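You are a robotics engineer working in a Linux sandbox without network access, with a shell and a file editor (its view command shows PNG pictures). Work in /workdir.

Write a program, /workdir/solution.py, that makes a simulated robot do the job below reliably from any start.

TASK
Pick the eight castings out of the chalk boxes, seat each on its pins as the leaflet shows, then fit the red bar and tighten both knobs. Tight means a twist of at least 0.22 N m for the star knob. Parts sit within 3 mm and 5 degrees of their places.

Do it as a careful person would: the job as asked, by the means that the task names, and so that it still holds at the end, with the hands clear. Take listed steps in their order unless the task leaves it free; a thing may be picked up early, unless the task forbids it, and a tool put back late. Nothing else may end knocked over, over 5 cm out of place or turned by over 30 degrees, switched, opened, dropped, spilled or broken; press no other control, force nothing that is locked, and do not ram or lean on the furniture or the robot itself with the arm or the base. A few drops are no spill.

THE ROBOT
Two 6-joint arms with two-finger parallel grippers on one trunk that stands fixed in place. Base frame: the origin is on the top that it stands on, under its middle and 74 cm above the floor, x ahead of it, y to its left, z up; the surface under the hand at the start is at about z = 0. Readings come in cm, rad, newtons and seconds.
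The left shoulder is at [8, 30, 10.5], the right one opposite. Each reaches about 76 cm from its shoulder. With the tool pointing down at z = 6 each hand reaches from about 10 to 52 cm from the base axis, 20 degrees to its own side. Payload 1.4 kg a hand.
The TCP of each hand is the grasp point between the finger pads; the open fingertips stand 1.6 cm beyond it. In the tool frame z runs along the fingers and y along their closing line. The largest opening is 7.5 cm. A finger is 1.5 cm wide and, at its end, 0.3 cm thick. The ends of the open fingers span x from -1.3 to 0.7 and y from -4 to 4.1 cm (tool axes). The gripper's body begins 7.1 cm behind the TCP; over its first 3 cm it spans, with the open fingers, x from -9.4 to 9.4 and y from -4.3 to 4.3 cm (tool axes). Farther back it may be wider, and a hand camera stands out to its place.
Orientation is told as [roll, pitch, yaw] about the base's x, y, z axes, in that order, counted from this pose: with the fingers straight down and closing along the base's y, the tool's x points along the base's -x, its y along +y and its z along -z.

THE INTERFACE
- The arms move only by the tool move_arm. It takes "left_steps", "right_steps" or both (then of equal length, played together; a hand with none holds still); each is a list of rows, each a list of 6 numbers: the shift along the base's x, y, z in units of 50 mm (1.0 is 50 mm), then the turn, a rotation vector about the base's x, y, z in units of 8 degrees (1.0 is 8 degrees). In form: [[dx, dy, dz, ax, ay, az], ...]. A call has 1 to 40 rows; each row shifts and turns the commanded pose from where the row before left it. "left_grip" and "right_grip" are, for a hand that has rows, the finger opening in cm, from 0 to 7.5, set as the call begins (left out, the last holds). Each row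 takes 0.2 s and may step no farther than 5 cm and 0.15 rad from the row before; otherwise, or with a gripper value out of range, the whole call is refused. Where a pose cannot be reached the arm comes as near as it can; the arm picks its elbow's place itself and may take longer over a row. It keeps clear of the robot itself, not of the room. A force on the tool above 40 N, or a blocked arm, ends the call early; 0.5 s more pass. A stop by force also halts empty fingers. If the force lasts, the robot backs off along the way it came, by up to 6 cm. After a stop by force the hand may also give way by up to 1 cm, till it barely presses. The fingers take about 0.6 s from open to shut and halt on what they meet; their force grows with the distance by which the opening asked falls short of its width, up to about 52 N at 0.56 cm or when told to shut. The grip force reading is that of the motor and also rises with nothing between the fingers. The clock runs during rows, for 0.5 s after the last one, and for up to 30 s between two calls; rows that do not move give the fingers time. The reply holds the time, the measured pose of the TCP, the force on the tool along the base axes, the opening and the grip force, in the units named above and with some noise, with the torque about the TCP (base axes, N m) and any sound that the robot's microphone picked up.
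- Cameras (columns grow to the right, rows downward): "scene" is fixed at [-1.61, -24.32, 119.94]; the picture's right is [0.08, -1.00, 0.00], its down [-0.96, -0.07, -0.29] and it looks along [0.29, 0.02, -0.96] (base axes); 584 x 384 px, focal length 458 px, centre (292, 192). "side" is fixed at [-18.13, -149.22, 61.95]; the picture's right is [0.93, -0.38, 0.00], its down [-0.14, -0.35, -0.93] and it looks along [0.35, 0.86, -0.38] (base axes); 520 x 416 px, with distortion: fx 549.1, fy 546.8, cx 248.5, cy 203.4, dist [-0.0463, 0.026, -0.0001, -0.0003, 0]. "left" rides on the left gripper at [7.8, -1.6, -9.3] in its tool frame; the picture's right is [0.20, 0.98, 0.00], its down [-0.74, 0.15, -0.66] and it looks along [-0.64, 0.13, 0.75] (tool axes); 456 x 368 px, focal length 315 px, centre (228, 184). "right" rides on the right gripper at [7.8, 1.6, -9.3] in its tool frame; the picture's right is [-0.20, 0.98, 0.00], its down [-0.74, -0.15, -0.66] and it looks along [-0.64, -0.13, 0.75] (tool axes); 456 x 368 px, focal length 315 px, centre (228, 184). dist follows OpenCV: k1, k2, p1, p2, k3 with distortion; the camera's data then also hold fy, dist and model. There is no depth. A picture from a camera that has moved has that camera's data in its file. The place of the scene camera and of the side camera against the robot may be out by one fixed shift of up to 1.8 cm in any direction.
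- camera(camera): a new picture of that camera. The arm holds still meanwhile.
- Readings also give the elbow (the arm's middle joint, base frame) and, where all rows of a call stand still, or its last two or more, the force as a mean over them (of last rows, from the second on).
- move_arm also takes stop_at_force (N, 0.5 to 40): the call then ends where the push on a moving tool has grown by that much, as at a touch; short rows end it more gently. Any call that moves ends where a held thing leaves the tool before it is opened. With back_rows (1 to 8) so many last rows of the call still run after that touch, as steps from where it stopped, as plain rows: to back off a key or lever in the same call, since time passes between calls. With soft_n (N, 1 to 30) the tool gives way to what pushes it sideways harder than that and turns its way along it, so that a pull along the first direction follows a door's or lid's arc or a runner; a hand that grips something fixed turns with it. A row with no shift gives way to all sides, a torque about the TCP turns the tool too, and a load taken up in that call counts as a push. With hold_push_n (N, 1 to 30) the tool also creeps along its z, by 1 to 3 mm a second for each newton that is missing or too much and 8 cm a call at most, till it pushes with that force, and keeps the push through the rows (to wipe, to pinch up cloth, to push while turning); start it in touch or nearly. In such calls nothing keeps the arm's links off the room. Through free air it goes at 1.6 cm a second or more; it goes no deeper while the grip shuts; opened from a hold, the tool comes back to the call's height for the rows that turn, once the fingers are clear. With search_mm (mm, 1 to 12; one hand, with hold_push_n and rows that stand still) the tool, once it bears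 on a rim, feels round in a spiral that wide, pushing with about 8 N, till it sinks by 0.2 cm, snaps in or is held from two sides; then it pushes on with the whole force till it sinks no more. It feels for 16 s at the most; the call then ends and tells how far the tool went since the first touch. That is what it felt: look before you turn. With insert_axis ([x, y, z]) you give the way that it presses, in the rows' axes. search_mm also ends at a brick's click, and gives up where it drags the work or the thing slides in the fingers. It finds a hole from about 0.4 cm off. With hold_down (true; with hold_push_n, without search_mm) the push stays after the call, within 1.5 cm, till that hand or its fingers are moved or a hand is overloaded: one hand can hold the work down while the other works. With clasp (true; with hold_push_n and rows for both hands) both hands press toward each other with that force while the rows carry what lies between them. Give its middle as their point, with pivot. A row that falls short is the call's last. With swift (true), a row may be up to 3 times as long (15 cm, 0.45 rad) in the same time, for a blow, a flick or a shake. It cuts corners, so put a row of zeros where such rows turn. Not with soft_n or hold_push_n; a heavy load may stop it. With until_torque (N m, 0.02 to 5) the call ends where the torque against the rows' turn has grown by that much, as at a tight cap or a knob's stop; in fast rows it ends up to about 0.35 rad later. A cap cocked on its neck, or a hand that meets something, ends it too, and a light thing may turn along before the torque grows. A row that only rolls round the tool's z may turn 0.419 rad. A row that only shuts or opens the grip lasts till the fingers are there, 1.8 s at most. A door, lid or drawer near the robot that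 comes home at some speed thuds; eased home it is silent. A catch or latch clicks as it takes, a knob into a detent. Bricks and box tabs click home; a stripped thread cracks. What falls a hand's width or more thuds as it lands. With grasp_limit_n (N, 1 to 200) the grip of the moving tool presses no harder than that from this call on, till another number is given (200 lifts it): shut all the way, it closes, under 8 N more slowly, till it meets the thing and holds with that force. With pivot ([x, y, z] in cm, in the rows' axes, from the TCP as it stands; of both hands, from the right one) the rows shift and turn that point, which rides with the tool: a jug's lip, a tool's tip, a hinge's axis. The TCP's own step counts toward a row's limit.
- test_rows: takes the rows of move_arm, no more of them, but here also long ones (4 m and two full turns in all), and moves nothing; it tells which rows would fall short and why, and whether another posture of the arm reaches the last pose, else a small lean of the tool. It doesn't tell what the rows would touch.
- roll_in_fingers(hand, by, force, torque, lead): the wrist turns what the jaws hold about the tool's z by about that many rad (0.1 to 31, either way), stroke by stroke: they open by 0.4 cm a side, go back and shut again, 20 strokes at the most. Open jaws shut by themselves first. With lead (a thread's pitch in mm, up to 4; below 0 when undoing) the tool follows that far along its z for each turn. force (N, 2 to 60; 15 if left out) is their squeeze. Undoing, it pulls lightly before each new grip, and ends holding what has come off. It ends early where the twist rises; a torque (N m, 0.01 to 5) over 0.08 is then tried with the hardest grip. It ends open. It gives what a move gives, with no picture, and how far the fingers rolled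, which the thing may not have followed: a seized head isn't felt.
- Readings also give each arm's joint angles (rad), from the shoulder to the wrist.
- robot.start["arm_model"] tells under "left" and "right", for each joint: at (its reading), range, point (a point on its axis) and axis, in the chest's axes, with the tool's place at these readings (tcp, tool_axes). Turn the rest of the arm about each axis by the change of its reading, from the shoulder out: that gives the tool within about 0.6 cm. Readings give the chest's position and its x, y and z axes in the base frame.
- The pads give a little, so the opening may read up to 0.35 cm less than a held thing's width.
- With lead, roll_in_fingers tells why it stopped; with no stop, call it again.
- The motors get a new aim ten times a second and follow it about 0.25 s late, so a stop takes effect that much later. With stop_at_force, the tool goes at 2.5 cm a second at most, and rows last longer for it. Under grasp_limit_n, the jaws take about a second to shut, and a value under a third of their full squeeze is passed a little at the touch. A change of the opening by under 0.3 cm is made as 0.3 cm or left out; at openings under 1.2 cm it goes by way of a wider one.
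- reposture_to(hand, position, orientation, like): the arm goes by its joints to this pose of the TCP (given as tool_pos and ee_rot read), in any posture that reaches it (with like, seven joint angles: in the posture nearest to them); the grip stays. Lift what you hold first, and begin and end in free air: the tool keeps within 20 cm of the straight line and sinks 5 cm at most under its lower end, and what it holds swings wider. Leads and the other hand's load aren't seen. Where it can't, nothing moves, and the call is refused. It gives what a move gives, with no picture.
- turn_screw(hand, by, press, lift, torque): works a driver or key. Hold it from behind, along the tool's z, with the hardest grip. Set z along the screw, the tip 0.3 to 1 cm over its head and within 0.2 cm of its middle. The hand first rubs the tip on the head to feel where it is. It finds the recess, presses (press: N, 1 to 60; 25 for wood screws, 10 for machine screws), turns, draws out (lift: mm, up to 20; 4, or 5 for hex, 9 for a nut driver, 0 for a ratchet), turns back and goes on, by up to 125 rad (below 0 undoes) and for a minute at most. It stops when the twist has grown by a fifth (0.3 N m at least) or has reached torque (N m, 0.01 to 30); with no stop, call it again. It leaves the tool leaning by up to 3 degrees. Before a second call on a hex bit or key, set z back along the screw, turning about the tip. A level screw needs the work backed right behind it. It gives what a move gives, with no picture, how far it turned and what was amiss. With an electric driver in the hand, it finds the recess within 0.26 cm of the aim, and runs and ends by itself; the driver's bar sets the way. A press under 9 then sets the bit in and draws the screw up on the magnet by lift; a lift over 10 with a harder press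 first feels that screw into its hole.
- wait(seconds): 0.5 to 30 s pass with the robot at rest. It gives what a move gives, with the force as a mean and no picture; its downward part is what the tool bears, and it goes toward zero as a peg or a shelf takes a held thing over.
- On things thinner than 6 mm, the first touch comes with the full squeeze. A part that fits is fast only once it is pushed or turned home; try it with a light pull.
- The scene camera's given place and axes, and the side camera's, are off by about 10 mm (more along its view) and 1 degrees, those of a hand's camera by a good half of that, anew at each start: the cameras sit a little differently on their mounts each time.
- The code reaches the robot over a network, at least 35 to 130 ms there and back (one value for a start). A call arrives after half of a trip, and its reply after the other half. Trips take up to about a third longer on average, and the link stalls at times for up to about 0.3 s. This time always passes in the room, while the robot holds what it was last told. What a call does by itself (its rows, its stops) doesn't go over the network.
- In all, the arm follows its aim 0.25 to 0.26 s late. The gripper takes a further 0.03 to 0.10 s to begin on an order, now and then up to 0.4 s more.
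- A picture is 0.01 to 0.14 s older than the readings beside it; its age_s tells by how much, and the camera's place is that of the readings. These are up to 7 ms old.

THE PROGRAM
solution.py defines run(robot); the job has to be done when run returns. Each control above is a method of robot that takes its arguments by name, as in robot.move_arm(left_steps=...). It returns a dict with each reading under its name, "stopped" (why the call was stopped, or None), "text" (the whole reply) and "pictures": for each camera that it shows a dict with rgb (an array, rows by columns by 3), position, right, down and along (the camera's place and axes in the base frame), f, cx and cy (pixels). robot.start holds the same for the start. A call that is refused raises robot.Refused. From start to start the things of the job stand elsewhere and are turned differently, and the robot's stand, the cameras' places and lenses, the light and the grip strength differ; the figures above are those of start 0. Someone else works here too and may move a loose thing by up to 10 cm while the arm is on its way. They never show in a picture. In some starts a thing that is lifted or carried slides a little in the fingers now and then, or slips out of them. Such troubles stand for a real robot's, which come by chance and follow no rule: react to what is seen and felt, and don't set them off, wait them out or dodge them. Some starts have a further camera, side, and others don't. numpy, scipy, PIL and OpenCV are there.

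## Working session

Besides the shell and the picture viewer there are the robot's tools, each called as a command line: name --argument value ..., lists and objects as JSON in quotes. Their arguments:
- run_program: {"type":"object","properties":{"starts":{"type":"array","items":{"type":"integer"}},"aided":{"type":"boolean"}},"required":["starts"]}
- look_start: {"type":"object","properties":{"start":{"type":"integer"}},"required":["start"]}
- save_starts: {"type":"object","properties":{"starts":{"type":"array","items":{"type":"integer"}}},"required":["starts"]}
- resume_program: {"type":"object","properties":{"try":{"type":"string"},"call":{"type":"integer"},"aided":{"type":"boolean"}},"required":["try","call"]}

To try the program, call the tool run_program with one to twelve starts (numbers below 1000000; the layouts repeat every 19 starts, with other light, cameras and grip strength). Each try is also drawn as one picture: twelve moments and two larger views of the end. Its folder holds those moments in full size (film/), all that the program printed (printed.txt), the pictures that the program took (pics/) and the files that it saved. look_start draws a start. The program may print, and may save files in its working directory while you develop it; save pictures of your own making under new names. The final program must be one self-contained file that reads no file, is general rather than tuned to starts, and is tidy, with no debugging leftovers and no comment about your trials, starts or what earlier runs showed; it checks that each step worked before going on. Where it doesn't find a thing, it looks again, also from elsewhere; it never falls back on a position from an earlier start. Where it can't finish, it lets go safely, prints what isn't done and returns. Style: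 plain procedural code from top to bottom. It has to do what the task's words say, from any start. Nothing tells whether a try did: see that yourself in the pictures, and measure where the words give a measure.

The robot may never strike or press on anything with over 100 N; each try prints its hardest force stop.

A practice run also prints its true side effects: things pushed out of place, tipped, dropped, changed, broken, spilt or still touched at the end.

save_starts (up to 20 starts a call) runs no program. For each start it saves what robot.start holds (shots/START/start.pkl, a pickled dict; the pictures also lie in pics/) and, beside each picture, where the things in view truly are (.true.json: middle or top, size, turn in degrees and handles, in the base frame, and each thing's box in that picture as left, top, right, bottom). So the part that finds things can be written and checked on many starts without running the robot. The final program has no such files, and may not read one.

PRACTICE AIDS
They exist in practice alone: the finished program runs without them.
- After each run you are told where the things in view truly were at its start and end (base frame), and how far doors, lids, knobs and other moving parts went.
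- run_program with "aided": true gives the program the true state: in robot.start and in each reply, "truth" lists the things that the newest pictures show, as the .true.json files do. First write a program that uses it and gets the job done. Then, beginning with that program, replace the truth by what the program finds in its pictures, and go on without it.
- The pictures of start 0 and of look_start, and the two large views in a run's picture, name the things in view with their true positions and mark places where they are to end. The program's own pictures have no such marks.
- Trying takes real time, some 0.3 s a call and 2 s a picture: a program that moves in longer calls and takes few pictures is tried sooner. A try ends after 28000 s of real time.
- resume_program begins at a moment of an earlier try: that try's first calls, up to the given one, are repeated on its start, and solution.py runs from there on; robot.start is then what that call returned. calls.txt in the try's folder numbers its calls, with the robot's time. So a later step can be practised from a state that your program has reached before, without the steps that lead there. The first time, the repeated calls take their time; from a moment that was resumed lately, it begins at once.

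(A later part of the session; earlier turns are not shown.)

```bash
cd /workdir; cat src/60_see.py src/65_things.py src/70_plan.py
```

```text
# ---------------------------------------------------------------- looking and learning

def jig_of(belief):
    return flat(*belief[JIG_AT])


def loose_of(belief):
    return flat(*belief[LOOSE_AT])


def aim_camera(job, pic):
    """Gives a hand camera's picture the pose that the belief puts it at."""
    arm = job["arms"][pic["side"]]
    pic["tool"] = pose_at(job["belief"], arm["side"], pic["q"])
    pic["pose"] = pic["tool"] @ arm["mount"]
    return pic


def look(job, arm):
    side = arm["side"]
    pic = prepared(job["robot"].camera(camera=side)["pictures"][side])
    arm["q"] = inverse(side, pic["given"] @ inv(arm["given_mount"]))
    pic = aim_camera(job, dict(pic, side=side, q=arm["q"], gap=arm["gap"]))
    pic["hidden"] = finger_mask(pic, pic["tool"], arm["gap"])
    return pic


def learn(job, pic, place, fit):
    """Updates the belief from one sighting of a thing whose pose is place(belief).

    Returns the thing's pose as the arm should take it from where it is now.
    """
    side, mount = pic["side"], job["arms"][pic["side"]]["mount"]
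    seen = inv(pic["pose"]) @ fit["pose"]

    def miss(belief):
        return untwist(inv(pose_at(belief, side, pic["q"]) @ mount @ seen) @ place(belief))

    blur = 4 * fit["covariance"]
    noise = blur + np.diag(VIEW_NOISE ** 2)
    belief, doubt = job["belief"], job["doubt"]
    for _ in range(2):
        r, jacobian = linearised(miss, belief)
        r = r + jacobian @ (job["belief"] - belief)
        scatter = jacobian @ doubt @ jacobian.T + noise
        surprise = max(1.0, r @ inv(scatter) @ r / 20)
        gain = doubt @ jacobian.T @ inv(scatter + (surprise ** 2 - 1) * noise)
        belief = job["belief"] - gain @ r
    job["belief"], job["doubt"] = belief, doubt - gain @ jacobian @ doubt
    return aim_camera(job, pic)["pose"] @ seen @ twist(blur @ inv(noise) @ miss(belief))


def see_jig(job, pic):
    """The jig's pose as this picture shows it, or as believed where too little of it shows."""
    jig = jig_of(job["belief"])
    fit = fit_jig(pic, job["outlines"], jig, np.array([0.02] * 3 + [0.6] * 3))
    if fit["count"] >= 150 and fit["match"] >= 0.45:
        jig = learn(job, pic, jig_of, fit)
    return jig


def hide(pic, T, points):
    """Leaves what a thing with these outermost points covers out of later fits."""
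    corners = np.clip(project(pic, T, points), -2000, 2000).astype(np.int32)
    cv2.fillConvexPoly(pic["hidden"], cv2.convexHull(corners), 1.0)


def view_poses(target, yaws, leans, distances):
    """Tool poses whose camera has the target in the free part of its picture, with their costs."""
    options = [(yaw, lean, distance) for yaw in yaws for lean in leans for distance in distances]
    poses = [shift(*target) @ turn(z=yaw) @ turn(y=-lean) @ DOWN @ shift(*-(CAMERA_AT + distance * VIEW_RAY))
             for yaw, lean, distance in options]
    return np.array(poses), np.array([distance + 20 * abs(lean) for _, lean, distance in options])


def view_from(job, side, target, yaw, distances, yaw_cost):
    """The best free pose from which this hand sees the target, turned about as wished: (cost, pose).

    A view past something tall, such as the foot of an arm, is dear.
    """
    yaws = yaw + np.arange(-12, 12) * 15 * DEG
    poses, costs = view_poses(target, yaws, np.arange(-10, 31, 10) * DEG, distances)
    costs = costs + yaw_cost * np.repeat(abs(yaws - yaw), len(poses) // len(yaws))
    sight = np.linspace(apply_each(poses, CAMERA_AT[None])[:, 0], target, 12)
    costs += 4 * (job["wide map"][tuple(map_cells(sight[..., :2]).T)].T > sight[..., 2] + 8).sum(0)
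    free = (leeway(job, side, poses) > 0.02) & (clearance(job["wide map"], poses, hand_points(OPEN)) > 2.0)
    costs = np.where(free & (poses[:, 2, 3] > 6.0), costs, np.inf)
    return costs.min(), poses[costs.argmin()]


def fit_mount(arm, pics):
    """Finds where the camera sits on the hand, from the open fingers in its pictures."""
    fits = []
    for pic in pics:
        pic, edges = dict(pic, pose=arm["given_mount"], hidden=0 * pic["hidden"]), finger_edges(pic["gap"])
        rough = best_shift(pic, "shade", edges, np.eye(4), grid_of(*[(1.6, 0.16)] * 3), 2.5)[0]
        fits.append(fit_edges(pic, "shade", edges, np.eye(4), np.array([0.01] * 3 + [0.6] * 3), rough))
    fits = sorted(fits, key=lambda fit: -fit["match"])[:(len(fits) + 1) // 2]
    arm["mount"] = inv(twist(np.median([untwist(fit["pose"]) for fit in fits], 0))) @ arm["given_mount"]


def calibrate(job, arm, views):
    """Looks at the jig from several sides, to learn where it is and how the arm errs. False if it isn't seen."""
    side, pics, seen = arm["side"], [], False
    jig = jig_of(job["belief"])
    toward = np.arctan2(jig[1, 3] - BASE[side][1], jig[0, 3] - BASE[side][0])
    open_hand(job, arm)
    for x, y, yaw in views:
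        cost, pose = view_from(job, side, apply(jig, (x, y, 0)), toward + yaw * DEG, (26, 30, 36), 20.0)
        if np.isfinite(cost) and travel(job, arm, pose):
            pics.append(look(job, arm))
    if pics:
        fit_mount(arm, pics)
    errors = [shift(z=z) @ turn(*np.multiply(angles, DEG)) @ turn(z=half)
              for *angles, z in grid_of((9, 3), (9, 3), (7, 3.5), (2, 2)) for half in (0.0, np.pi)]
    for pic in pics:
        pic["hidden"] = finger_mask(aim_camera(job, pic), pic["tool"], pic["gap"])
        jig = jig_of(job["belief"])
        fit = search_jig(pic, job["outlines"], jig @ np.array(errors))
        if fit["count"] >= 200 and fit["match"] >= 0.45:
            job["belief"][JIG_AT][2] += np.pi * (jig[:3, 0] @ fit["pose"][:3, 0] < 0)
            learn(job, pic, jig_of, fit)
            seen = True
    return seen


def scene_picture(job):
    """A picture of the scene camera, with the robot masked out."""
    pic = prepared(job["robot"].camera(camera="scene")["pictures"]["scene"])
    pic["pose"] = job["scene fix"] @ pic["given"]
    limbs = [((0, 0, 0), (0, 0, 4), 6.0)]
    for side, arm in job["arms"].items():
        foot, tool = np.array([*BASE[side], 0.0]), tool_of(job, arm)
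        elbow = apply(shift(*foot) @ turn(z=arm["q"][0]) @ shift(SHOULDER_OUT, 0, SHOULDER_Z) @ turn(y=arm["q"][1]),
                      (0, 0, UPPER_ARM))
        wrist, body = apply(tool, [(-TCP_OUT, 0, -HAND - WRIST), (0, 0, -7)])
        limbs += [(foot, foot + [0, 0, SHOULDER_Z], 6.5), (foot + [0, 0, SHOULDER_Z], elbow, 5.5),
                  (elbow, wrist, 7.0), (wrist, body, 9.5)]
    for start, end, radius in limbs:
        points = np.linspace(start, end, 30)
        for pixel, depth in zip(project(pic, np.eye(4), points), apply(inv(pic["pose"]), points)[:, 2]):
            cv2.circle(pic["hidden"], tuple(np.clip(pixel, -5000, 5000).astype(int).tolist()),
                       int(radius * pic["f"] / max(depth, 20)), 1.0, -1)
    return pic


def note_bare_table(job, pic):
    """Notes which cells of the map show nothing but the table, or chalk on it."""
    view, visible = top_view(pic, "shade", MAP[0], np.multiply(MAP[1], MAP_CELL), MAP_CELL, 0.5)
    even = cv2.morphologyEx(view, cv2.MORPH_OPEN, np.ones((5, 5), np.uint8))
    level = np.clip((even - np.median(even[visible])) * 100 + 128, 0, 255).astype(np.uint8)
    odd = abs(level.astype(int) - cv2.medianBlur(level, 61)) > 16
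    odd |= top_view(pic, "red", MAP[0], np.multiply(MAP[1], MAP_CELL), MAP_CELL, 0.5)[0] > 0.3
    job["bare"][visible] = cv2.dilate(odd.astype(np.uint8), np.ones((9, 9), np.uint8))[visible] == 0


# ---------------------------------------------------------------- keeping track of the loose things

def match_near(pic, model, T, search, swing, spread):
    """Fits a model near the pose T: within search cm along its own level, and within the angle swing."""
    step = max(0.12, search / 12)
    shifts = grid_of((search, step), (search, step), (0.7 * (search > 1), 0.7))
    angle = step / norm(model["hull"][:, :2], axis=1).max()
    poses = [T @ turn(z=k * angle) for k in range(-int(swing / angle), int(swing / angle) + 1, 2)] + [T]
    tried = [best_shift(pic, model["channel"], edges_of(model, pic, pose)[::2], pose, shifts) for pose in poses]
    pose = max(tried, key=lambda entry: entry[1])[0]
    for reaches in ((6, 4), (2.5, 1.5)):
        prior = T @ levelled(inv(T) @ pose, 0.0)
        fit = fit_edges(pic, model["channel"], edges_of(model, pic, pose), prior, spread, pose, reaches)
        pose = fit["pose"]
    return fit


def convincing(fit, share=0.75):
    return fit["match"] > share and fit["seen"] > 0.3


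def overlap(job, name, T, other, U):
    """Whether two things at these poses would stand on the same ground."""
    if norm(T[:2, 3] - U[:2, 3]) > 24:
        return False
    a, b = (apply(pose, job["models"][n]["relief"][::19])[:, :2] for n, pose in ((name, T), (other, U)))
    near = cdist(a, b) < 0.3
    return max(near.any(0).mean(), near.any(1).mean()) > 0.12


def claim(job, name, T):
    """Notes where a thing lies; whatever else was thought to lie there doesn't."""
    for other, place in list(job["places"].items()):
        if other != name and other not in job["done"] and overlap(job, name, T, other, place):
            forget(job, other)
    job["places"][name] = T
    job["sure"].add(name)
    job["fallen"].discard(name)


def forget(job, name):
    job["places"].pop(name, None)
    job["sure"].discard(name)
    job["fallen"].discard(name)


def note_sighting(job, pic, name, fit):
    """Takes a fit of a thing that lies flat on the table as its place, and learns from it."""
    job["belief"][LOOSE_AT] = *fit["pose"][:2, 3], yaw_of(fit["pose"])
    job["doubt"][LOOSE_AT, :] = job["doubt"][:, LOOSE_AT] = 0
    job["doubt"][LOOSE_AT, LOOSE_AT] = np.diag(DOUBT[LOOSE_AT] ** 2)
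    claim(job, name, levelled(learn(job, pic, loose_of, fit)))


def loose_names(job, kind):
    return [name for name, model in job["models"].items() if model["kind"] == kind and name not in job["done"]]


def beside_jig(job, T):
    """Whether this place is on the table, off the jig and within the arms' range."""
    xy = apply(inv(jig_of(job["belief"])), T[:3, 3])[:2]
    reach = min(norm(T[:2, 3] - BASE[side]) for side in SIDES)
    return (abs(xy) > PLATE_HALF).any() and abs(xy[1]) < TABLE_HALF and reach < 72


def recognise(job, pic, name, middle, half):
    """Looks for a thing around this point in a hand's picture. Other castings are noted too."""
    model, corner, size, cell = job["models"][name], middle[:2] - half, (2 * half, 2 * half), half / 100
    if model["kind"] == "casting":
        spots = spot_castings(pic, [job["models"][n] for n in loose_names(job, "casting")], corner, size, cell)
        distinct = []
        for score, other, T in spots:
            if score > 0.25 and not any(n == other and norm(U - T) < 1 for n, U in distinct):
                distinct.append((other, T))
        fits = [(other, match_near(pic, job["models"][other], T, 0.25, 0, ON_TABLE)) for other, T in distinct[:16]]
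        fits = [(other, fit) for other, fit in fits if fit["good"].reshape(-1, 2 * RING_POINTS).mean(1).min() > 0.5]
    elif model["kind"] == "knob":
        spots = spot_knobs(pic, corner, size, cell)
        fits = [(name, match_near(pic, model, T, 1.44, 30 * DEG, ON_TABLE)) for _, T in spots]
    else:
        T = spot_rectangle(pic, "red", BAR_HALF, 1.0)[1]
        fits = [(name, match_near(pic, model, T, 3.0, 4 * DEG, ON_TABLE))]
    taken = {}
    for other, fit in sorted(fits, key=lambda entry: -entry[1]["match"]):
        T = fit["pose"]
        if (convincing(fit) and fit["seen"] > 0.55 and other not in taken and beside_jig(job, T) and abs(T[2, 3]) < 1.0
                and not any(overlap(job, other, T, n, U["pose"]) for n, U in taken.items())):
            taken[other] = fit
            claim(job, other, levelled(T, 0.0))
    if name in taken:
        note_sighting(job, pic, name, taken[name])
    return name in taken


def survey(job, pic):
    """Gives rough places to the things that no hand camera has confirmed, from a scene picture."""
    if job["leaflet"] is not None:
        hide(pic, np.eye(4), leaflet_face(job["leaflet"], 0.0))
    note_bare_table(job, pic)
    wanted = [name for name in job["models"] if name not in job["sure"]]
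    spots = spot_castings(pic, [job["models"][name] for name in wanted if name in NESTS], *TABLE, 0.2)
    if "red bar" in wanted:
        score, T = spot_rectangle(pic, "red", BAR_HALF, 1.0)
        spots.append((score, "red bar", T))
    for score, T in spot_knobs(pic, *TABLE, 0.2):
        left = T[1, 3] > job["belief"][JIG_AT][1]
        spots += [(0.4 + 0.3 * score - 0.02 * (left != (name == "left knob")), name, T)
                  for name in wanted if job["models"][name]["kind"] == "knob"]
    for name in wanted:
        forget(job, name)
    for score, name, T in sorted(spots, key=lambda entry: -entry[0]):
        if (score > 0.45 and name not in job["places"] and beside_jig(job, T)
                and not any(overlap(job, name, T, other, U) for other, U in job["places"].items())
                and not any(other == name and norm(T[:2, 3] - U[:2, 3]) < 3 for other, U in job["dead ends"])):
            job["places"][name] = T
    draw_maps(job)


def view_place(job, name, target, wide, wish=None):
    """Looks at a point of the table with the hand that sees it best, and tells if the thing is there."""
    draw_maps(job)
    options = []
    for side in SIDES:
        wished = wish is not None and wish[0] == side
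        yaw = wish[1] if wished else np.arctan2(target[1] - BASE[side][1], target[0] - BASE[side][0])
        cost, pose = view_from(job, side, target, yaw, (30, 33, 36, 40) if wide else (20, 23, 26, 30, 36), 3.0)
        options.append((cost - 6 * wished, side, pose))
    cost, side, pose = min(options, key=lambda option: option[0])
    if not np.isfinite(cost):
        return False
    arm = job["arms"][side]
    open_hand(job, arm)
    return travel(job, arm, pose) and recognise(job, look(job, arm), name, target, 17 if wide else 12)


def find(job, name):
    """Gets a close look at a thing: where it was last seen, then by the scene camera, then all over the table."""
    job["dead ends"] = []
    for attempt in range(4):
        if name not in job["places"]:
            for arm in job["arms"].values():
                park(job, arm, (AWAY, ASIDE)[attempt == 2])
            survey(job, scene_picture(job))
        if name in job["places"]:
            place, wish = job["places"][name], None
            plan = plan_move(job, name, ferry=False)
            if plan and name != "red bar":
                wish = plan["side"], yaw_of(place @ job["models"][name]["grips"][plan["grip"]] @ DOWN)
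            for wide in (name == "red bar", True):
                if name in job["places"] and view_place(job, name, place[:3, 3] + [0, 0, 1.5], wide, wish):
                    return True
                wish = None
            if name not in job["places"] or not recover(job, name, place, 0.0):
                job["dead ends"].append((name, place))
                forget(job, name)
            if name in job["done"]:
                return False
    for x, y in sorted(grid_of((27, 18), (72, 18)) + [29, 0], key=lambda xy: xy[1]):
        if beside_jig(job, shift(x, y)) and view_place(job, name, np.array([x, y, 1.5]), True):
            return True
    return False


# ---------------------------------------------------------------- planning

def backed(poses, rise):
    """Tool poses drawn back along the fingers till they are this much higher."""
    result = np.array(poses)
    result[..., :3, 3] += poses[..., :3, 2] * rise / np.minimum(poses[..., 2:3, 2], -0.6)
    return result


def reach_costs(job, side, poses, above):
    """Rules out the poses beyond the arm's limits, and makes those near them dear."""
    room = np.minimum(leeway(job, side, poses), leeway(job, side, above))
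    stretch = norm(poses[..., :2, 3] - BASE[side], axis=-1)
    costs = np.interp(room, [-0.035, 0, 0.04, 0.15], [10, 2.5, 0.7, 0]) + (stretch / 50) ** 2
    return np.where(room > -0.035, costs, np.inf)


def room_costs(job, poses, gaps, grazes=0):
    """Rules out the poses at which the hand, opened this wide, would touch something; a close pass is dear.

    So many points of the fingers may graze something, at a cost.
    """
    costs, gaps = np.zeros(len(poses)), np.ceil(4 * gaps) / 4
    for gap in np.unique(gaps):
        points, which = hand_points(gap), gaps == gap
        on_body = points[:, 2] <= -4.5
        close = heights_over(job["close map"], poses[which], points)
        count = (close[:, ~on_body] <= 0.1).sum(1)
        wide = clearance(job["wide map"], poses[which], points[on_body])
        costs[which] = np.where((count <= grazes) & (close[:, on_body].min(1) > 0.8),
                                np.interp(wide, [-20, 0, 0.5, 2], [20, 8, 1.5, 0]) + 1.5 * count, np.inf)
    return costs


def room_above(job, pose, gap, top):
    """How far the hand has to draw back from this pose for its fingertips to be over top and clear of all else."""
    rises = top - apply(pose, (0, 0, TIP))[2] + np.arange(0, 3.0, 0.25)
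    clear = clearance(job["wide map"], np.array([backed(pose, rise) for rise in rises]), hand_points(gap)) > 0.3
    return rises[np.r_[clear[:-1], True].argmax()]


def table_costs(job, side, model, place, spare=SPARE):
    """For each grip, the cost of taking the thing from this place on the table or leaving it there."""
    poses = place @ model["grips"]
    crowded = clearance(job["wide map"], poses, grid_of((0.5, 1), (3.0, 1), (0, 1)) + [0, 0, TIP]) < 0
    room = room_costs(job, poses, model["widths"] + spare, 0 if spare == SPARE else 8)
    return reach_costs(job, side, poses, backed(poses, 4.0)) + room + crowded


def nest_costs(job, side, model):
    """For each grip, the least cost of fitting the thing, and by how much it is then turned in its nest."""
    turns = np.arange(model["turns"]) * 2 * np.pi / model["turns"]
    costs = []
    for angle in turns:
        poses = jig_of(job["belief"]) @ model["nest"] @ turn(z=angle) @ model["grips"]
        cost = reach_costs(job, side, poses, shift(z=model["entry"] + 1.5) @ poses)
        cost += room_costs(job, poses, model["widths"] + 0.9)
        if model["kind"] == "knob":
            cost += np.where((model["leans"] == 0) & ~model["rough"], abs(joints_for(job, side, poses)[:, 5]), np.inf)
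        costs.append(2 * cost + model["costs"] + model["setbacks"][side] + 8 * model["rough"])
    return np.min(costs, 0), turns[np.argmin(costs, 0)]


def free_spots(job, model):
    """Places on the table where the thing could lie with room all round it."""
    spots = np.array([flat(x + 28, y, yaw * DEG) for x, y, yaw in grid_of((18, 3), (54, 3), (165, 30))])
    spots = spots[abs(spots[:, 1, 3] - job["belief"][JIG_AT][1]) < 56]
    outline = cv2.convexHull(model["relief"][:, :2].astype(np.float32))[::2, 0]
    points = at_height(np.r_[outline + 1.0 * outline / norm(outline, axis=1, keepdims=True),
                             model["relief"][::251, :2]], 0.0)
    return spots[clearance(job["wide map"] + ~job["bare"], spots, points) > -0.1]


def plan_move(job, name, spare=SPARE, ferry=True):
    """The hand, grip and goal for a thing: its nest, or else a spot from which a new grip gets it there."""
    model, place = job["models"][name], levelled(job["places"][name], 0.0)
    draw_maps(job, name, trim=1.0 if spare == SPARE else 2.2)
    take = np.array([table_costs(job, side, model, place, spare) + model["setbacks"][side] for side in SIDES])
    fit, turns = np.swapaxes([nest_costs(job, side, model) for side in SIDES], 0, 1)
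    best = np.unravel_index((take + fit).argmin(), take.shape)
    cost, plan = (take + fit)[best], dict(side=SIDES[best[0]], grip=best[1], spot=None, turn=turns[best])
    if ferry and cost > fit.min() + 4.0 and np.isfinite(take).any():
        detour, other = plan_ferry(job, model, place, take + model["costs"], fit)
        cost, plan = (detour, other) if detour + 1.0 < cost else (cost, plan)
    return dict(plan, spare=spare) if np.isfinite(cost) else None


def plan_ferry(job, model, place, take, fit):
    """The best spot on the table to move a thing to, given the costs of taking it and of fitting it."""
    note_bare_table(job, scene_picture(job))
    spots = free_spots(job, model)
    way = 0.02 * norm(spots[:, :2, 3] - place[:2, 3], axis=1)

    def by_reach(side, costs):
        cheapest = np.argsort(costs)[:16]
        poses = spots[:, None] @ model["grips"][cheapest]
        return np.minimum((reach_costs(job, side, poses, poses) + costs[cheapest]).min(1), SECOND_MOVE)

    guess = way + sum(np.minimum(*map(by_reach, SIDES, leg)) for leg in (take, fit))
    best, hits = (np.inf, None), 0
    for k in np.argsort(guess)[:1200:3]:
        there = np.array([table_costs(job, side, model, spots[k]) for side in SIDES])
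        onward = min((there + fit).min(), SECOND_MOVE - np.isfinite(there).mean())
        index, grip = np.unravel_index((take + there).argmin(), there.shape)
        total = (take + there)[index, grip] + way[k] + onward
        if total < best[0]:
            best = (total, dict(side=SIDES[index], grip=grip, spot=spots[k], turn=0.0))
        hits += total < SECOND_MOVE - 1
        if hits >= 25:
            break
    return best


def note_setback(job, name, plan):
    """Makes a grip that didn't work, and those like it, dearer from now on; more so if the arm refused the pose."""
    model = job["models"][name]
    apart = norm(model["grips"] - model["grips"][plan["grip"]], axis=(1, 2))
    cost, spread = (4.0, 0.6) if job["arms"][plan["side"]]["barred"] else (1.5, 0.4)
    model["setbacks"][plan["side"]] += cost * np.exp(-(apart / spread) ** 2)
```

```bash
cd /workdir; cat src/75_fallen.py src/80_handle.py
```

```text
# ---------------------------------------------------------------- finding a thing that has fallen

def evidence(job, pic, name, target):
    """Adds three maps to a hand's picture: edges, brass, and votes for this thing's colour.

    A vote is 1 where the colour shows, -1 where it doesn't, and 0 where something else may hide it.
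    """
    seen, model = see_jig(job, aim_camera(job, pic)), job["models"][name]
    jig = jig_of(job["belief"])
    pic["pose"] = jig @ inv(seen) @ pic["pose"]
    if job["leaflet"] is not None:
        hide(pic, shift(-0.7, 0, -1.5), leaflet_face(job["leaflet"], 1.0))
    plate = cover(pic, dict(corners=at_height(grid_of((1, 2), (1, 2)) * PLATE_HALF, 0.0)[None]), jig)
    shade, mauve, blue = (cv2.blur(pic[channel], (3, 3)) - np.median(np.r_[0, pic[channel][pic["hidden"] + off == 0]])
                          for channel, off in (("shade", 0), ("mauve", plate), ("blue", plate)))
    inner, neutral = cv2.erode(plate, np.ones((11, 11))), 2.6 - abs(blue - 0.02) / 0.045
    grey = np.minimum(mauve / 0.012 + 3 * inner, neutral)
    black = np.minimum((4 * mauve - shade) / 0.5, neutral + 0.7)
    brass = (blue < -0.3) & (mauve - blue / 2 > 0.12) & (mauve < 0.08)
    edges = np.tanh(np.hypot(*np.gradient(pic["shade"])) / 0.06)
    # Unlike the castings and their shadows, a knob shows as a broad, plain patch, even on top of them.
    plain = (neutral > 0.3) & (mauve + inner > 0.022) & (shade < np.where(edges < 0.5, 0.1, -0.4))
    broad = cv2.morphologyEx(np.uint8(plain), cv2.MORPH_OPEN, cv2.getStructuringElement(cv2.MORPH_ELLIPSE, (21, 21)))
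    level = {"casting": np.where(pic["colour"].max(2) > 248, 1.0, grey), "bar": mauve / 0.17,
             "knob": np.maximum(black, 2 * (brass | broad))}[model["kind"]]
    votes, known = cv2.morphologyEx(np.tanh(2 * level - 2), cv2.MORPH_OPEN, None), np.zeros(level.shape, np.uint8)
    if model["kind"] != "bar":
        known = cover(pic, job["jig"], jig) | cover(pic, job["body"], np.eye(4))
        for other in job["places"].keys() - {name}:
            on_top = broad & (model["kind"] == "knob" != job["models"][other]["kind"])
            known |= cover(pic, job["models"][other], job["places"][other]) > on_top
        unknown = cv2.erode((votes > known + pic["hidden"]).astype(np.uint8), None)
        _, blobs, stats, _ = cv2.connectedComponentsWithStats(unknown)
        areas = stats[:, cv2.CC_STAT_AREA] * (norm(pic["pose"][:3, 3] - target) / pic["f"]) ** 2
        known |= unknown & (areas > 3 * np.ptp(model["hull"], axis=0)[:2].prod())[blobs]
    maps = dict(votes=np.where(cv2.dilate(known, np.ones((5, 5))), np.minimum(votes, 0) * (known == 0), votes),
                brass=brass, edges=edges)
    return dict(pic, **{key: np.pad((image * (1 - pic["hidden"]))[1:-1, 1:-1], 1).astype(np.float32)
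                        for key, image in maps.items()})


def agreement(job, model, pics, T):
    """How many pixels speak for a thing at this pose; fewer if it floats over the table or sinks into it."""
    low = apply(T, model["hull"])[:, 2].min()
    total = -300 * (low if beside_jig(job, T) else min(low - PLATE_TOP, 0)) ** 2
    for pic in pics:
        mask = cover(pic, model, T)
        total += pic["votes"][mask > 0].sum() + 2 * pic["edges"][mask > cv2.erode(mask, None)].sum()
        if model["kind"] == "knob":
            insert = cover(pic, dict(corners=model["corners"][-1:] * [1, 1, 0.3]), T) > pic["hidden"]
            total += (3 * pic["brass"][insert] - 0.5 * ((pic["pose"] - T)[:3, 3] @ T[:3, 2] < 0)).sum()
    return total


def stir(model, step, twirl=(0, 0, 0)):
    """The change of pose that moves a thing's points by about these six lengths, after a turn about its middle."""
    middle, radii = shift(z=model["hull"][:, 2].max() / 2), np.sqrt(model["spread"].sum() - model["spread"])
    return middle @ twist(step / np.r_[radii, 1, 1, 1]) @ turn(*twirl) @ inv(middle)


def climb(model, score, poses, sizes, width):
    """Improves each pose by random steps of these sizes, width of them at a time."""
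    dice = np.random.default_rng(0)
    for size in sizes:
        steps = size * dice.normal(size=(width, 6)) * (dice.random((width, 6)) < 0.6)
        tried = poses[:, None] @ np.array([np.eye(4)] + [stir(model, step) for step in steps])
        poses = tried[np.arange(len(poses)), np.reshape(score(tried.reshape(-1, 4, 4)), (len(poses), -1)).argmax(1)]
    return poses


def best_of(score, poses, count):
    """So many poses that differ from each other, best first."""
    kept = []
    for T in poses[np.argsort(score(poses))[::-1]]:
        if len(kept) < count and all(norm((T - U)[:3] * [2, 2, 3, 1]) > 1.5 for U in kept):
            kept.append(T)
    return np.array(kept)


def rough_poses(model, pics, target):
    """Poses in any attitude at which a thing lies within what all pictures show of its colour."""
    half, cell = 12.0 + norm(model["hull"], axis=1).max(), 0.3
    corner, shape = np.r_[target[:2] - half, -0.6], np.array([2 * half / cell, 2 * half / cell, 40], int)
    voxels = corner + cell * np.moveaxis(np.indices(shape), 0, -1)
    volume = np.mean([sample(cv2.blur(pic["votes"], (7, 7)), project(pic, np.eye(4), voxels)) for pic in pics], 0)
    volume = np.pad(volume[1:-1, 1:-1, 1:-1], 1, constant_values=-1)
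    dice = np.random.default_rng(0)
    points = dice.choice(model["relief"], 80)

    def score(poses):
        cells = np.clip(np.rint((apply_each(poses, points) - corner) / cell).astype(int), 0, shape - 1)
        return volume[cells[..., 0], cells[..., 1], cells[..., 2]].mean(1)

    weights = np.maximum(volume.ravel(), 0.0).astype(float) ** 4 + 1e-9
    poses = np.tile(np.eye(4), (30000, 1, 1))
    poses[:, :3, :3] = Rotation.from_quat(dice.normal(size=(len(poses), 4))).as_matrix()
    poses[:, :3, 3] = (dice.choice(voxels.reshape(-1, 3), len(poses), p=weights / weights.sum())
                       - np.einsum("nij,nj->ni", poses[:, :3, :3], dice.choice(points, len(poses))))
    return best_of(score, climb(model, score, best_of(score, poses, 200), np.geomspace(1.0, 0.15, 20), 30), 30)


def locate(job, model, pics, target):
    """The likeliest pose of a thing near this point, however it lies."""
    def score(poses):
        return [agreement(job, model, pics, T) for T in poses]

    def polished(T):
        result = minimize(lambda step: -score([T @ stir(model, step)])[0], np.zeros(6), method="Nelder-Mead",
                          options=dict(initial_simplex=0.35 * np.eye(7, 6) - 0.05, maxfev=250, xatol=0.02, fatol=5))
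        return T @ stir(model, result.x)

    twirls = np.array([stir(model, np.zeros(6), k * np.pi / 5 * axis) for k in range(10) for axis in np.eye(3)[:2]])
    poses = rough_poses(model, pics, target)
    for _ in range(2):
        poses = best_of(score, (poses[:, None] @ twirls).reshape(-1, 4, 4), 16)
        poses = best_of(score, climb(model, score, poses, [0.5, 0.4, 0.3, 0.3, 0.2, 0.2], 15), 5)
        poses = best_of(score, np.array([polished(T) for T in poses]), 3)
    return poses[0]


def borne_out(job, model, pics, T):
    """Whether a thing at this pose rests on something, and the pictures show its colour there and not around it."""
    if T[0, 3] > WALL_X or clearance(job["close map"], T[None], model["relief"])[0] > 0.7:
        return False
    inside, around = [np.zeros(1)], [np.zeros(1)]
    for pic in pics:
        mask = cover(pic, model, T)
        inside.append(pic["votes"][mask > 0])
        around.append(pic["votes"][cv2.dilate(mask, np.ones((13, 13))) > cv2.dilate(mask, np.ones((5, 5)))])
    inside, around = np.concatenate(inside), np.concatenate(around).clip(0)
    return inside.mean() - 4 * around.mean() > max(0.18, 0.35 * abs(inside).mean())


def views_round(job, side, target, far):
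    """The cost of seeing a place from four sides with this hand, and those of the poses that differ."""
    toward = np.arctan2(target[1] - BASE[side][1], target[0] - BASE[side][0])
    views = [view_from(job, side, target, toward + yaw * DEG, np.arange(32 if far else 24, 42, 3), 20.0)
             for yaw in (-90, -30, 30, 90)]
    poses = [pose for cost, pose in views if np.isfinite(cost)]
    return (sum(min(cost, 100) for cost, _ in views),
            [T for k, T in enumerate(poses) if all(norm(T - U) > 1.5 for U in poses[:k])])


# ---------------------------------------------------------------- taking, carrying and setting down

def pick(job, arm, name, grip, spare):
    """Takes a thing that has just been seen on the table and lifts it, aiming by sight on the way down."""
    model = job["models"][name]
    on_thing, width = model["grips"][grip], model["widths"][grip]
    if model["kind"] == "knob" or spare < SPARE:
        set_fingers(job, arm, min(OPEN, width + spare))
    else:
        open_hand(job, arm)
    draw_maps(job)
    over = room_above(job, job["places"][name] @ on_thing, arm["gap"], model["hull"][:, 2].max() + 0.5)
    if not travel(job, arm, backed(job["places"][name] @ on_thing, over + 2.0)):
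        return False
    for search in (1.5, 0.6):
        pic = look(job, arm)
        fit = match_near(pic, model, job["places"][name], search, 6 * DEG, ON_TABLE)
        if not convincing(fit, 0.65):
            slide(job, arm, backed(pic["tool"], 2.0), 2.0)
            return False
        note_sighting(job, pic, name, fit)
        if search > 1:
            steer(job, arm, backed(job["places"][name] @ on_thing, over), width, 0.25)
    if arm["gap"] > width + spare + 0.3:
        set_fingers(job, arm, width + spare)
    if take(job, arm, name, on_thing, width, over):
        slide(job, arm, backed(tool_of(job, arm), 4.0), 1.0)
    return arm["thing"] is not None


def steer(job, arm, goal, width, tolerance):
    """Brings the fingertips, this far apart, to where the goal puts them. False if they stay far off."""
    tips = np.array([(0, way * width / 2, TIP) for way in (-1, 1)])
    if slide(job, arm, goal, 0.8):
        settle(job, arm, goal, tips, tolerance, 2)
    return miss_of(job, arm, goal, tips) < 0.7


def take(job, arm, name, on_thing, width, over):
    """Goes down from this far over a thing and shuts the fingers on it. The arm notes its pose in the tool's frame."""
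    if not steer(job, arm, job["places"][name] @ on_thing, width, 0.18):
        slide(job, arm, backed(tool_of(job, arm), over + 1.0), 0.8)
        return False
    held, opening = inv(tool_of(job, arm)) @ job["places"][name], arm["gap"]
    if job["models"][name]["kind"] == "knob":
        # Jaws that snap shut on the edge of a round thing shoot it away.
        set_fingers(job, arm, 0.0, GENTLE)
    set_fingers(job, arm, 0.0)
    if abs(arm["gap"] - width) > 0.8:
        let_go(job, arm, opening)
        return False
    arm["thing"], arm["held"] = job["models"][name], shift(y=inv(on_thing)[1, 3] - held[1, 3]) @ held
    forget(job, name)
    draw_maps(job)
    return True


def let_go(job, arm, opening):
    """Opens the fingers and draws them straight back. A thing that they held is taken to stay where it is."""
    tool = tool_of(job, arm)
    if arm["thing"]:
        job["places"][arm["thing"]["name"]], arm["thing"] = thing_of(job, arm), None
    set_fingers(job, arm, min(OPEN, opening))
    slide(job, arm, backed(tool, 4.2), 0.8)


def check_hold(job, arm, pic):
    """Notes how the thing sits in the fingers, as this picture shows it. False if it isn't seen there."""
    model, held = arm["thing"], arm["held"]
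    fit = match_near(pic, model, pic["tool"] @ held, 0.5, 8 * DEG, IN_HAND)
    if fit["match"] < 0.8:
        tilts = (9, 3) if model["kind"] == "bar" else (30, 6)
        slid = [pic["tool"] @ shift(z=z) @ turn(y=tilt * DEG) @ held for z, tilt in grid_of((0.6, 0.6), tilts)]
        shifts = at_height(grid_of((1.5, 0.15), (1.5, 0.15)), 0.0)
        tried = [best_shift(pic, model["channel"], edges_of(model, pic, pose)[::2], pose, shifts) for pose in slid]
        other = match_near(pic, model, max(tried, key=lambda entry: entry[1])[0], 0.25, 4 * DEG, IN_HAND)
        fit = other if other["match"] > max(fit["match"] + 0.1, 0.8) else fit
    if fit["match"] < 0.6:
        return False
    seen = inv(pic["tool"]) @ fit["pose"]
    arm["held"] = seen @ shift((inv(seen) @ held)[0, 3]) if model["kind"] == "bar" else seen
    return True


def set_down(job, arm, pose):
    """Lowers the held thing till it meets the table in this pose, and lets go."""
    if any(arm["thing"] and travel(job, arm, backed(pose @ inv(arm["held"]), 3.5)) for _ in range(3)):
        if arm["thing"] and arm["held"][2, 2] < -0.6:
            check_hold(job, arm, look(job, arm))
        for rise in (1.4, 0.0):
            if arm["thing"]:
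                z = -0.3 if arm["thing"]["kind"] == "knob" and tilt_of(pose) < 5 * DEG else 0.1
                slide(job, arm, backed(shift(z=z) @ pose @ inv(arm["held"]), rise), 0.5, touching=not rise)
    let_go(job, arm, arm["gap"] + SPARE)


# ---------------------------------------------------------------- fitting things to the jig

def see_nest(job, arm, pic):
    """The jig's pose in the picture of a hand that holds a thing. By a stud, the fitted bar shows it best."""
    jig = see_jig(job, pic)
    if arm["thing"]["kind"] == "knob":
        bar, pic = job["models"]["red bar"], dict(pic, hidden=pic["hidden"].copy())
        hide(pic, pic["tool"] @ arm["held"], grid_of((2.2, 4.4), (2.2, 4.4), (1.5, 3.0)) + [0, 0, 1.5])
        fit = match_near(pic, bar, jig @ bar["nest"], 0.4, 0, np.array([0.01, 0.01, 0.01, 0.3, 0.3, 0.15]))
        if fit["match"] > 0.7 and fit["good"].sum() > 30:
            jig = learn(job, aim_camera(job, pic), lambda belief: jig_of(belief) @ bar["nest"], fit) @ inv(bar["nest"])
    return jig


def line_up(job, arm, target, tries):
    """Brings the held thing to this pose on the jig, by sight. Returns where that is for the arm, or None."""
    for attempt in range(tries + 1):
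        pic = look(job, arm)
        if not arm["thing"] or not check_hold(job, arm, pic):
            return None
        marks, tolerance = arm["thing"]["marks"], 0.17 if arm["thing"]["kind"] == "casting" else 0.13
        goal = see_nest(job, arm, pic) @ target
        misses = apply(thing_of(job, arm), marks) - apply(goal, marks)
        aside = norm(misses[:, :2], axis=1).max()
        if attempt == tries or (aside < tolerance and abs(misses[:, 2]).max() < 0.3):
            return goal if aside < 0.6 else None
        if slide(job, arm, goal @ inv(arm["held"]), 0.6):
            settle(job, arm, goal @ inv(arm["held"]), apply(arm["held"], marks), tolerance, 2)


def view_bar_end(job, arm):
    """Brings the free hand to where it looks across the held bar's nearer end. Returns that hand, or None."""
    helper, jig = other_arm(job, arm), jig_of(job["belief"])
    target = apply(jig, (0, np.sign(BASE[helper["side"]][1]) * BAR_HALF[0], STUD_TOP))
    draw_maps(job, standing=arm)
    cost, pose = view_from(job, helper["side"], target, yaw_of(jig), (22, 26, 30, 36, 42), 25.0)
    open_hand(job, helper)
    arrived = np.isfinite(cost) and swing_to(job, helper, joints_for(job, helper["side"], pose))
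    draw_maps(job)
    return helper if arrived else None


def check_bar_end(job, arm, helper):
    """Notes how the bar sits lengthwise in the fingers, which only the other hand's camera can see."""
    pic = look(job, arm)
    check_hold(job, arm, pic)
    expected = inv(see_jig(job, pic)) @ thing_of(job, arm)
    pic = look(job, helper)
    jig = see_jig(job, pic)
    rows, columns = np.indices(pic["hidden"].shape)
    along = on_plane(pic, inv(jig) @ pic["pose"], np.dstack([columns, rows]), expected[2, 3])[0][..., 1]
    pic["hidden"] = np.maximum(pic["hidden"], along * np.sign(BASE[helper["side"]][1]) < 7).astype(np.float32)
    fit = match_near(pic, arm["thing"], jig @ expected, 1.5, 0, np.array([0.02, 0.01, 0.02, 0.6, 0.3, 0.15]))
    if fit["match"] > 0.6:
        arm["held"] = arm["held"] @ shift((inv(jig @ expected) @ fit["pose"])[0, 3])


def lower(job, arm, above, depth):
    """Lowers the held thing from this pose in stages, feeling round where it comes to rest. True if it went down."""
    spiral = [shift(*0.45 * np.sin(a / 4) * np.array([np.cos(a), np.sin(a)])) for a in np.linspace(0, 4 * np.pi, 33)]
    for share in (0.4, 0.7, 1.0):
        goal = shift(z=-share * depth) @ above @ inv(arm["held"])
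        slide(job, arm, goal, 0.35, touching=True)
        if arm["thing"] and tool_of(job, arm)[2, 3] > goal[2, 3] + 0.5:
            drive(job, arm, joints_for(job, arm["side"], spiral @ goal), touching=True)
        if not arm["thing"] or tool_of(job, arm)[2, 3] > goal[2, 3] + 0.5:
            return False
    return True


def seat(job, arm, turned):
    """Gets the held thing onto its pins or studs; a knob till its thread has taken. The hand keeps its hold."""
    model, helper = arm["thing"], None
    nest, hover = model["nest"] @ turn(z=turned), model["entry"] + HOVER
    if not travel(job, arm, jig_of(job["belief"]) @ shift(z=hover + 1.0 + model["weight"]) @ nest @ inv(arm["held"])):
        return False
    if model["kind"] == "bar" and line_up(job, arm, shift(z=hover + 0.3) @ nest, 2) is not None:
        helper = view_bar_end(job, arm)
    for nudge in NUDGES:
        if helper and arm["thing"]:
            check_bar_end(job, arm, helper)
        above = line_up(job, arm, shift(*nudge, hover) @ nest, 4)
        if above is None:
            return False
        if start_thread(job, arm, above) if model["kind"] == "knob" else lower(job, arm, above, hover):
            return True
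        if arm["thing"]:
            slide(job, arm, above @ inv(arm["held"]), 0.6)
    return False


def check_off(job, arm, name):
    """Counts a thing as done if the hand's camera sees it in its nest, from where it is or from farther off."""
    model = job["models"][name]
    if norm((job["places"][name] - jig_of(job["belief"]) @ model["nest"])[:2, 3]) > 1.5:
        return False
    for distance in (None, 22, 30):
        nest = jig_of(job["belief"]) @ model["nest"]
        if distance:
            draw_maps(job)
            cost, pose = view_from(job, arm["side"], nest[:3, 3], 0.0, distance + np.arange(0, 12, 3), 1.0)
            if not np.isfinite(cost) or not travel(job, arm, pose):
                continue
        open_hand(job, arm)
        pic = look(job, arm)
        fit_nest = see_jig(job, pic) @ model["nest"]
        fit = match_near(pic, model, fit_nest, 0.25, np.pi / 6 * (model["kind"] == "knob"), ON_TABLE)
        misses = apply(inv(fit_nest) @ fit["pose"], model["marks"]) - model["marks"]
        if convincing(fit) and (abs(misses) < IN_NEST[model["kind"]]).all():
            claim(job, name, nest)
            job["done"].add(name)
            return True
    return False
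```

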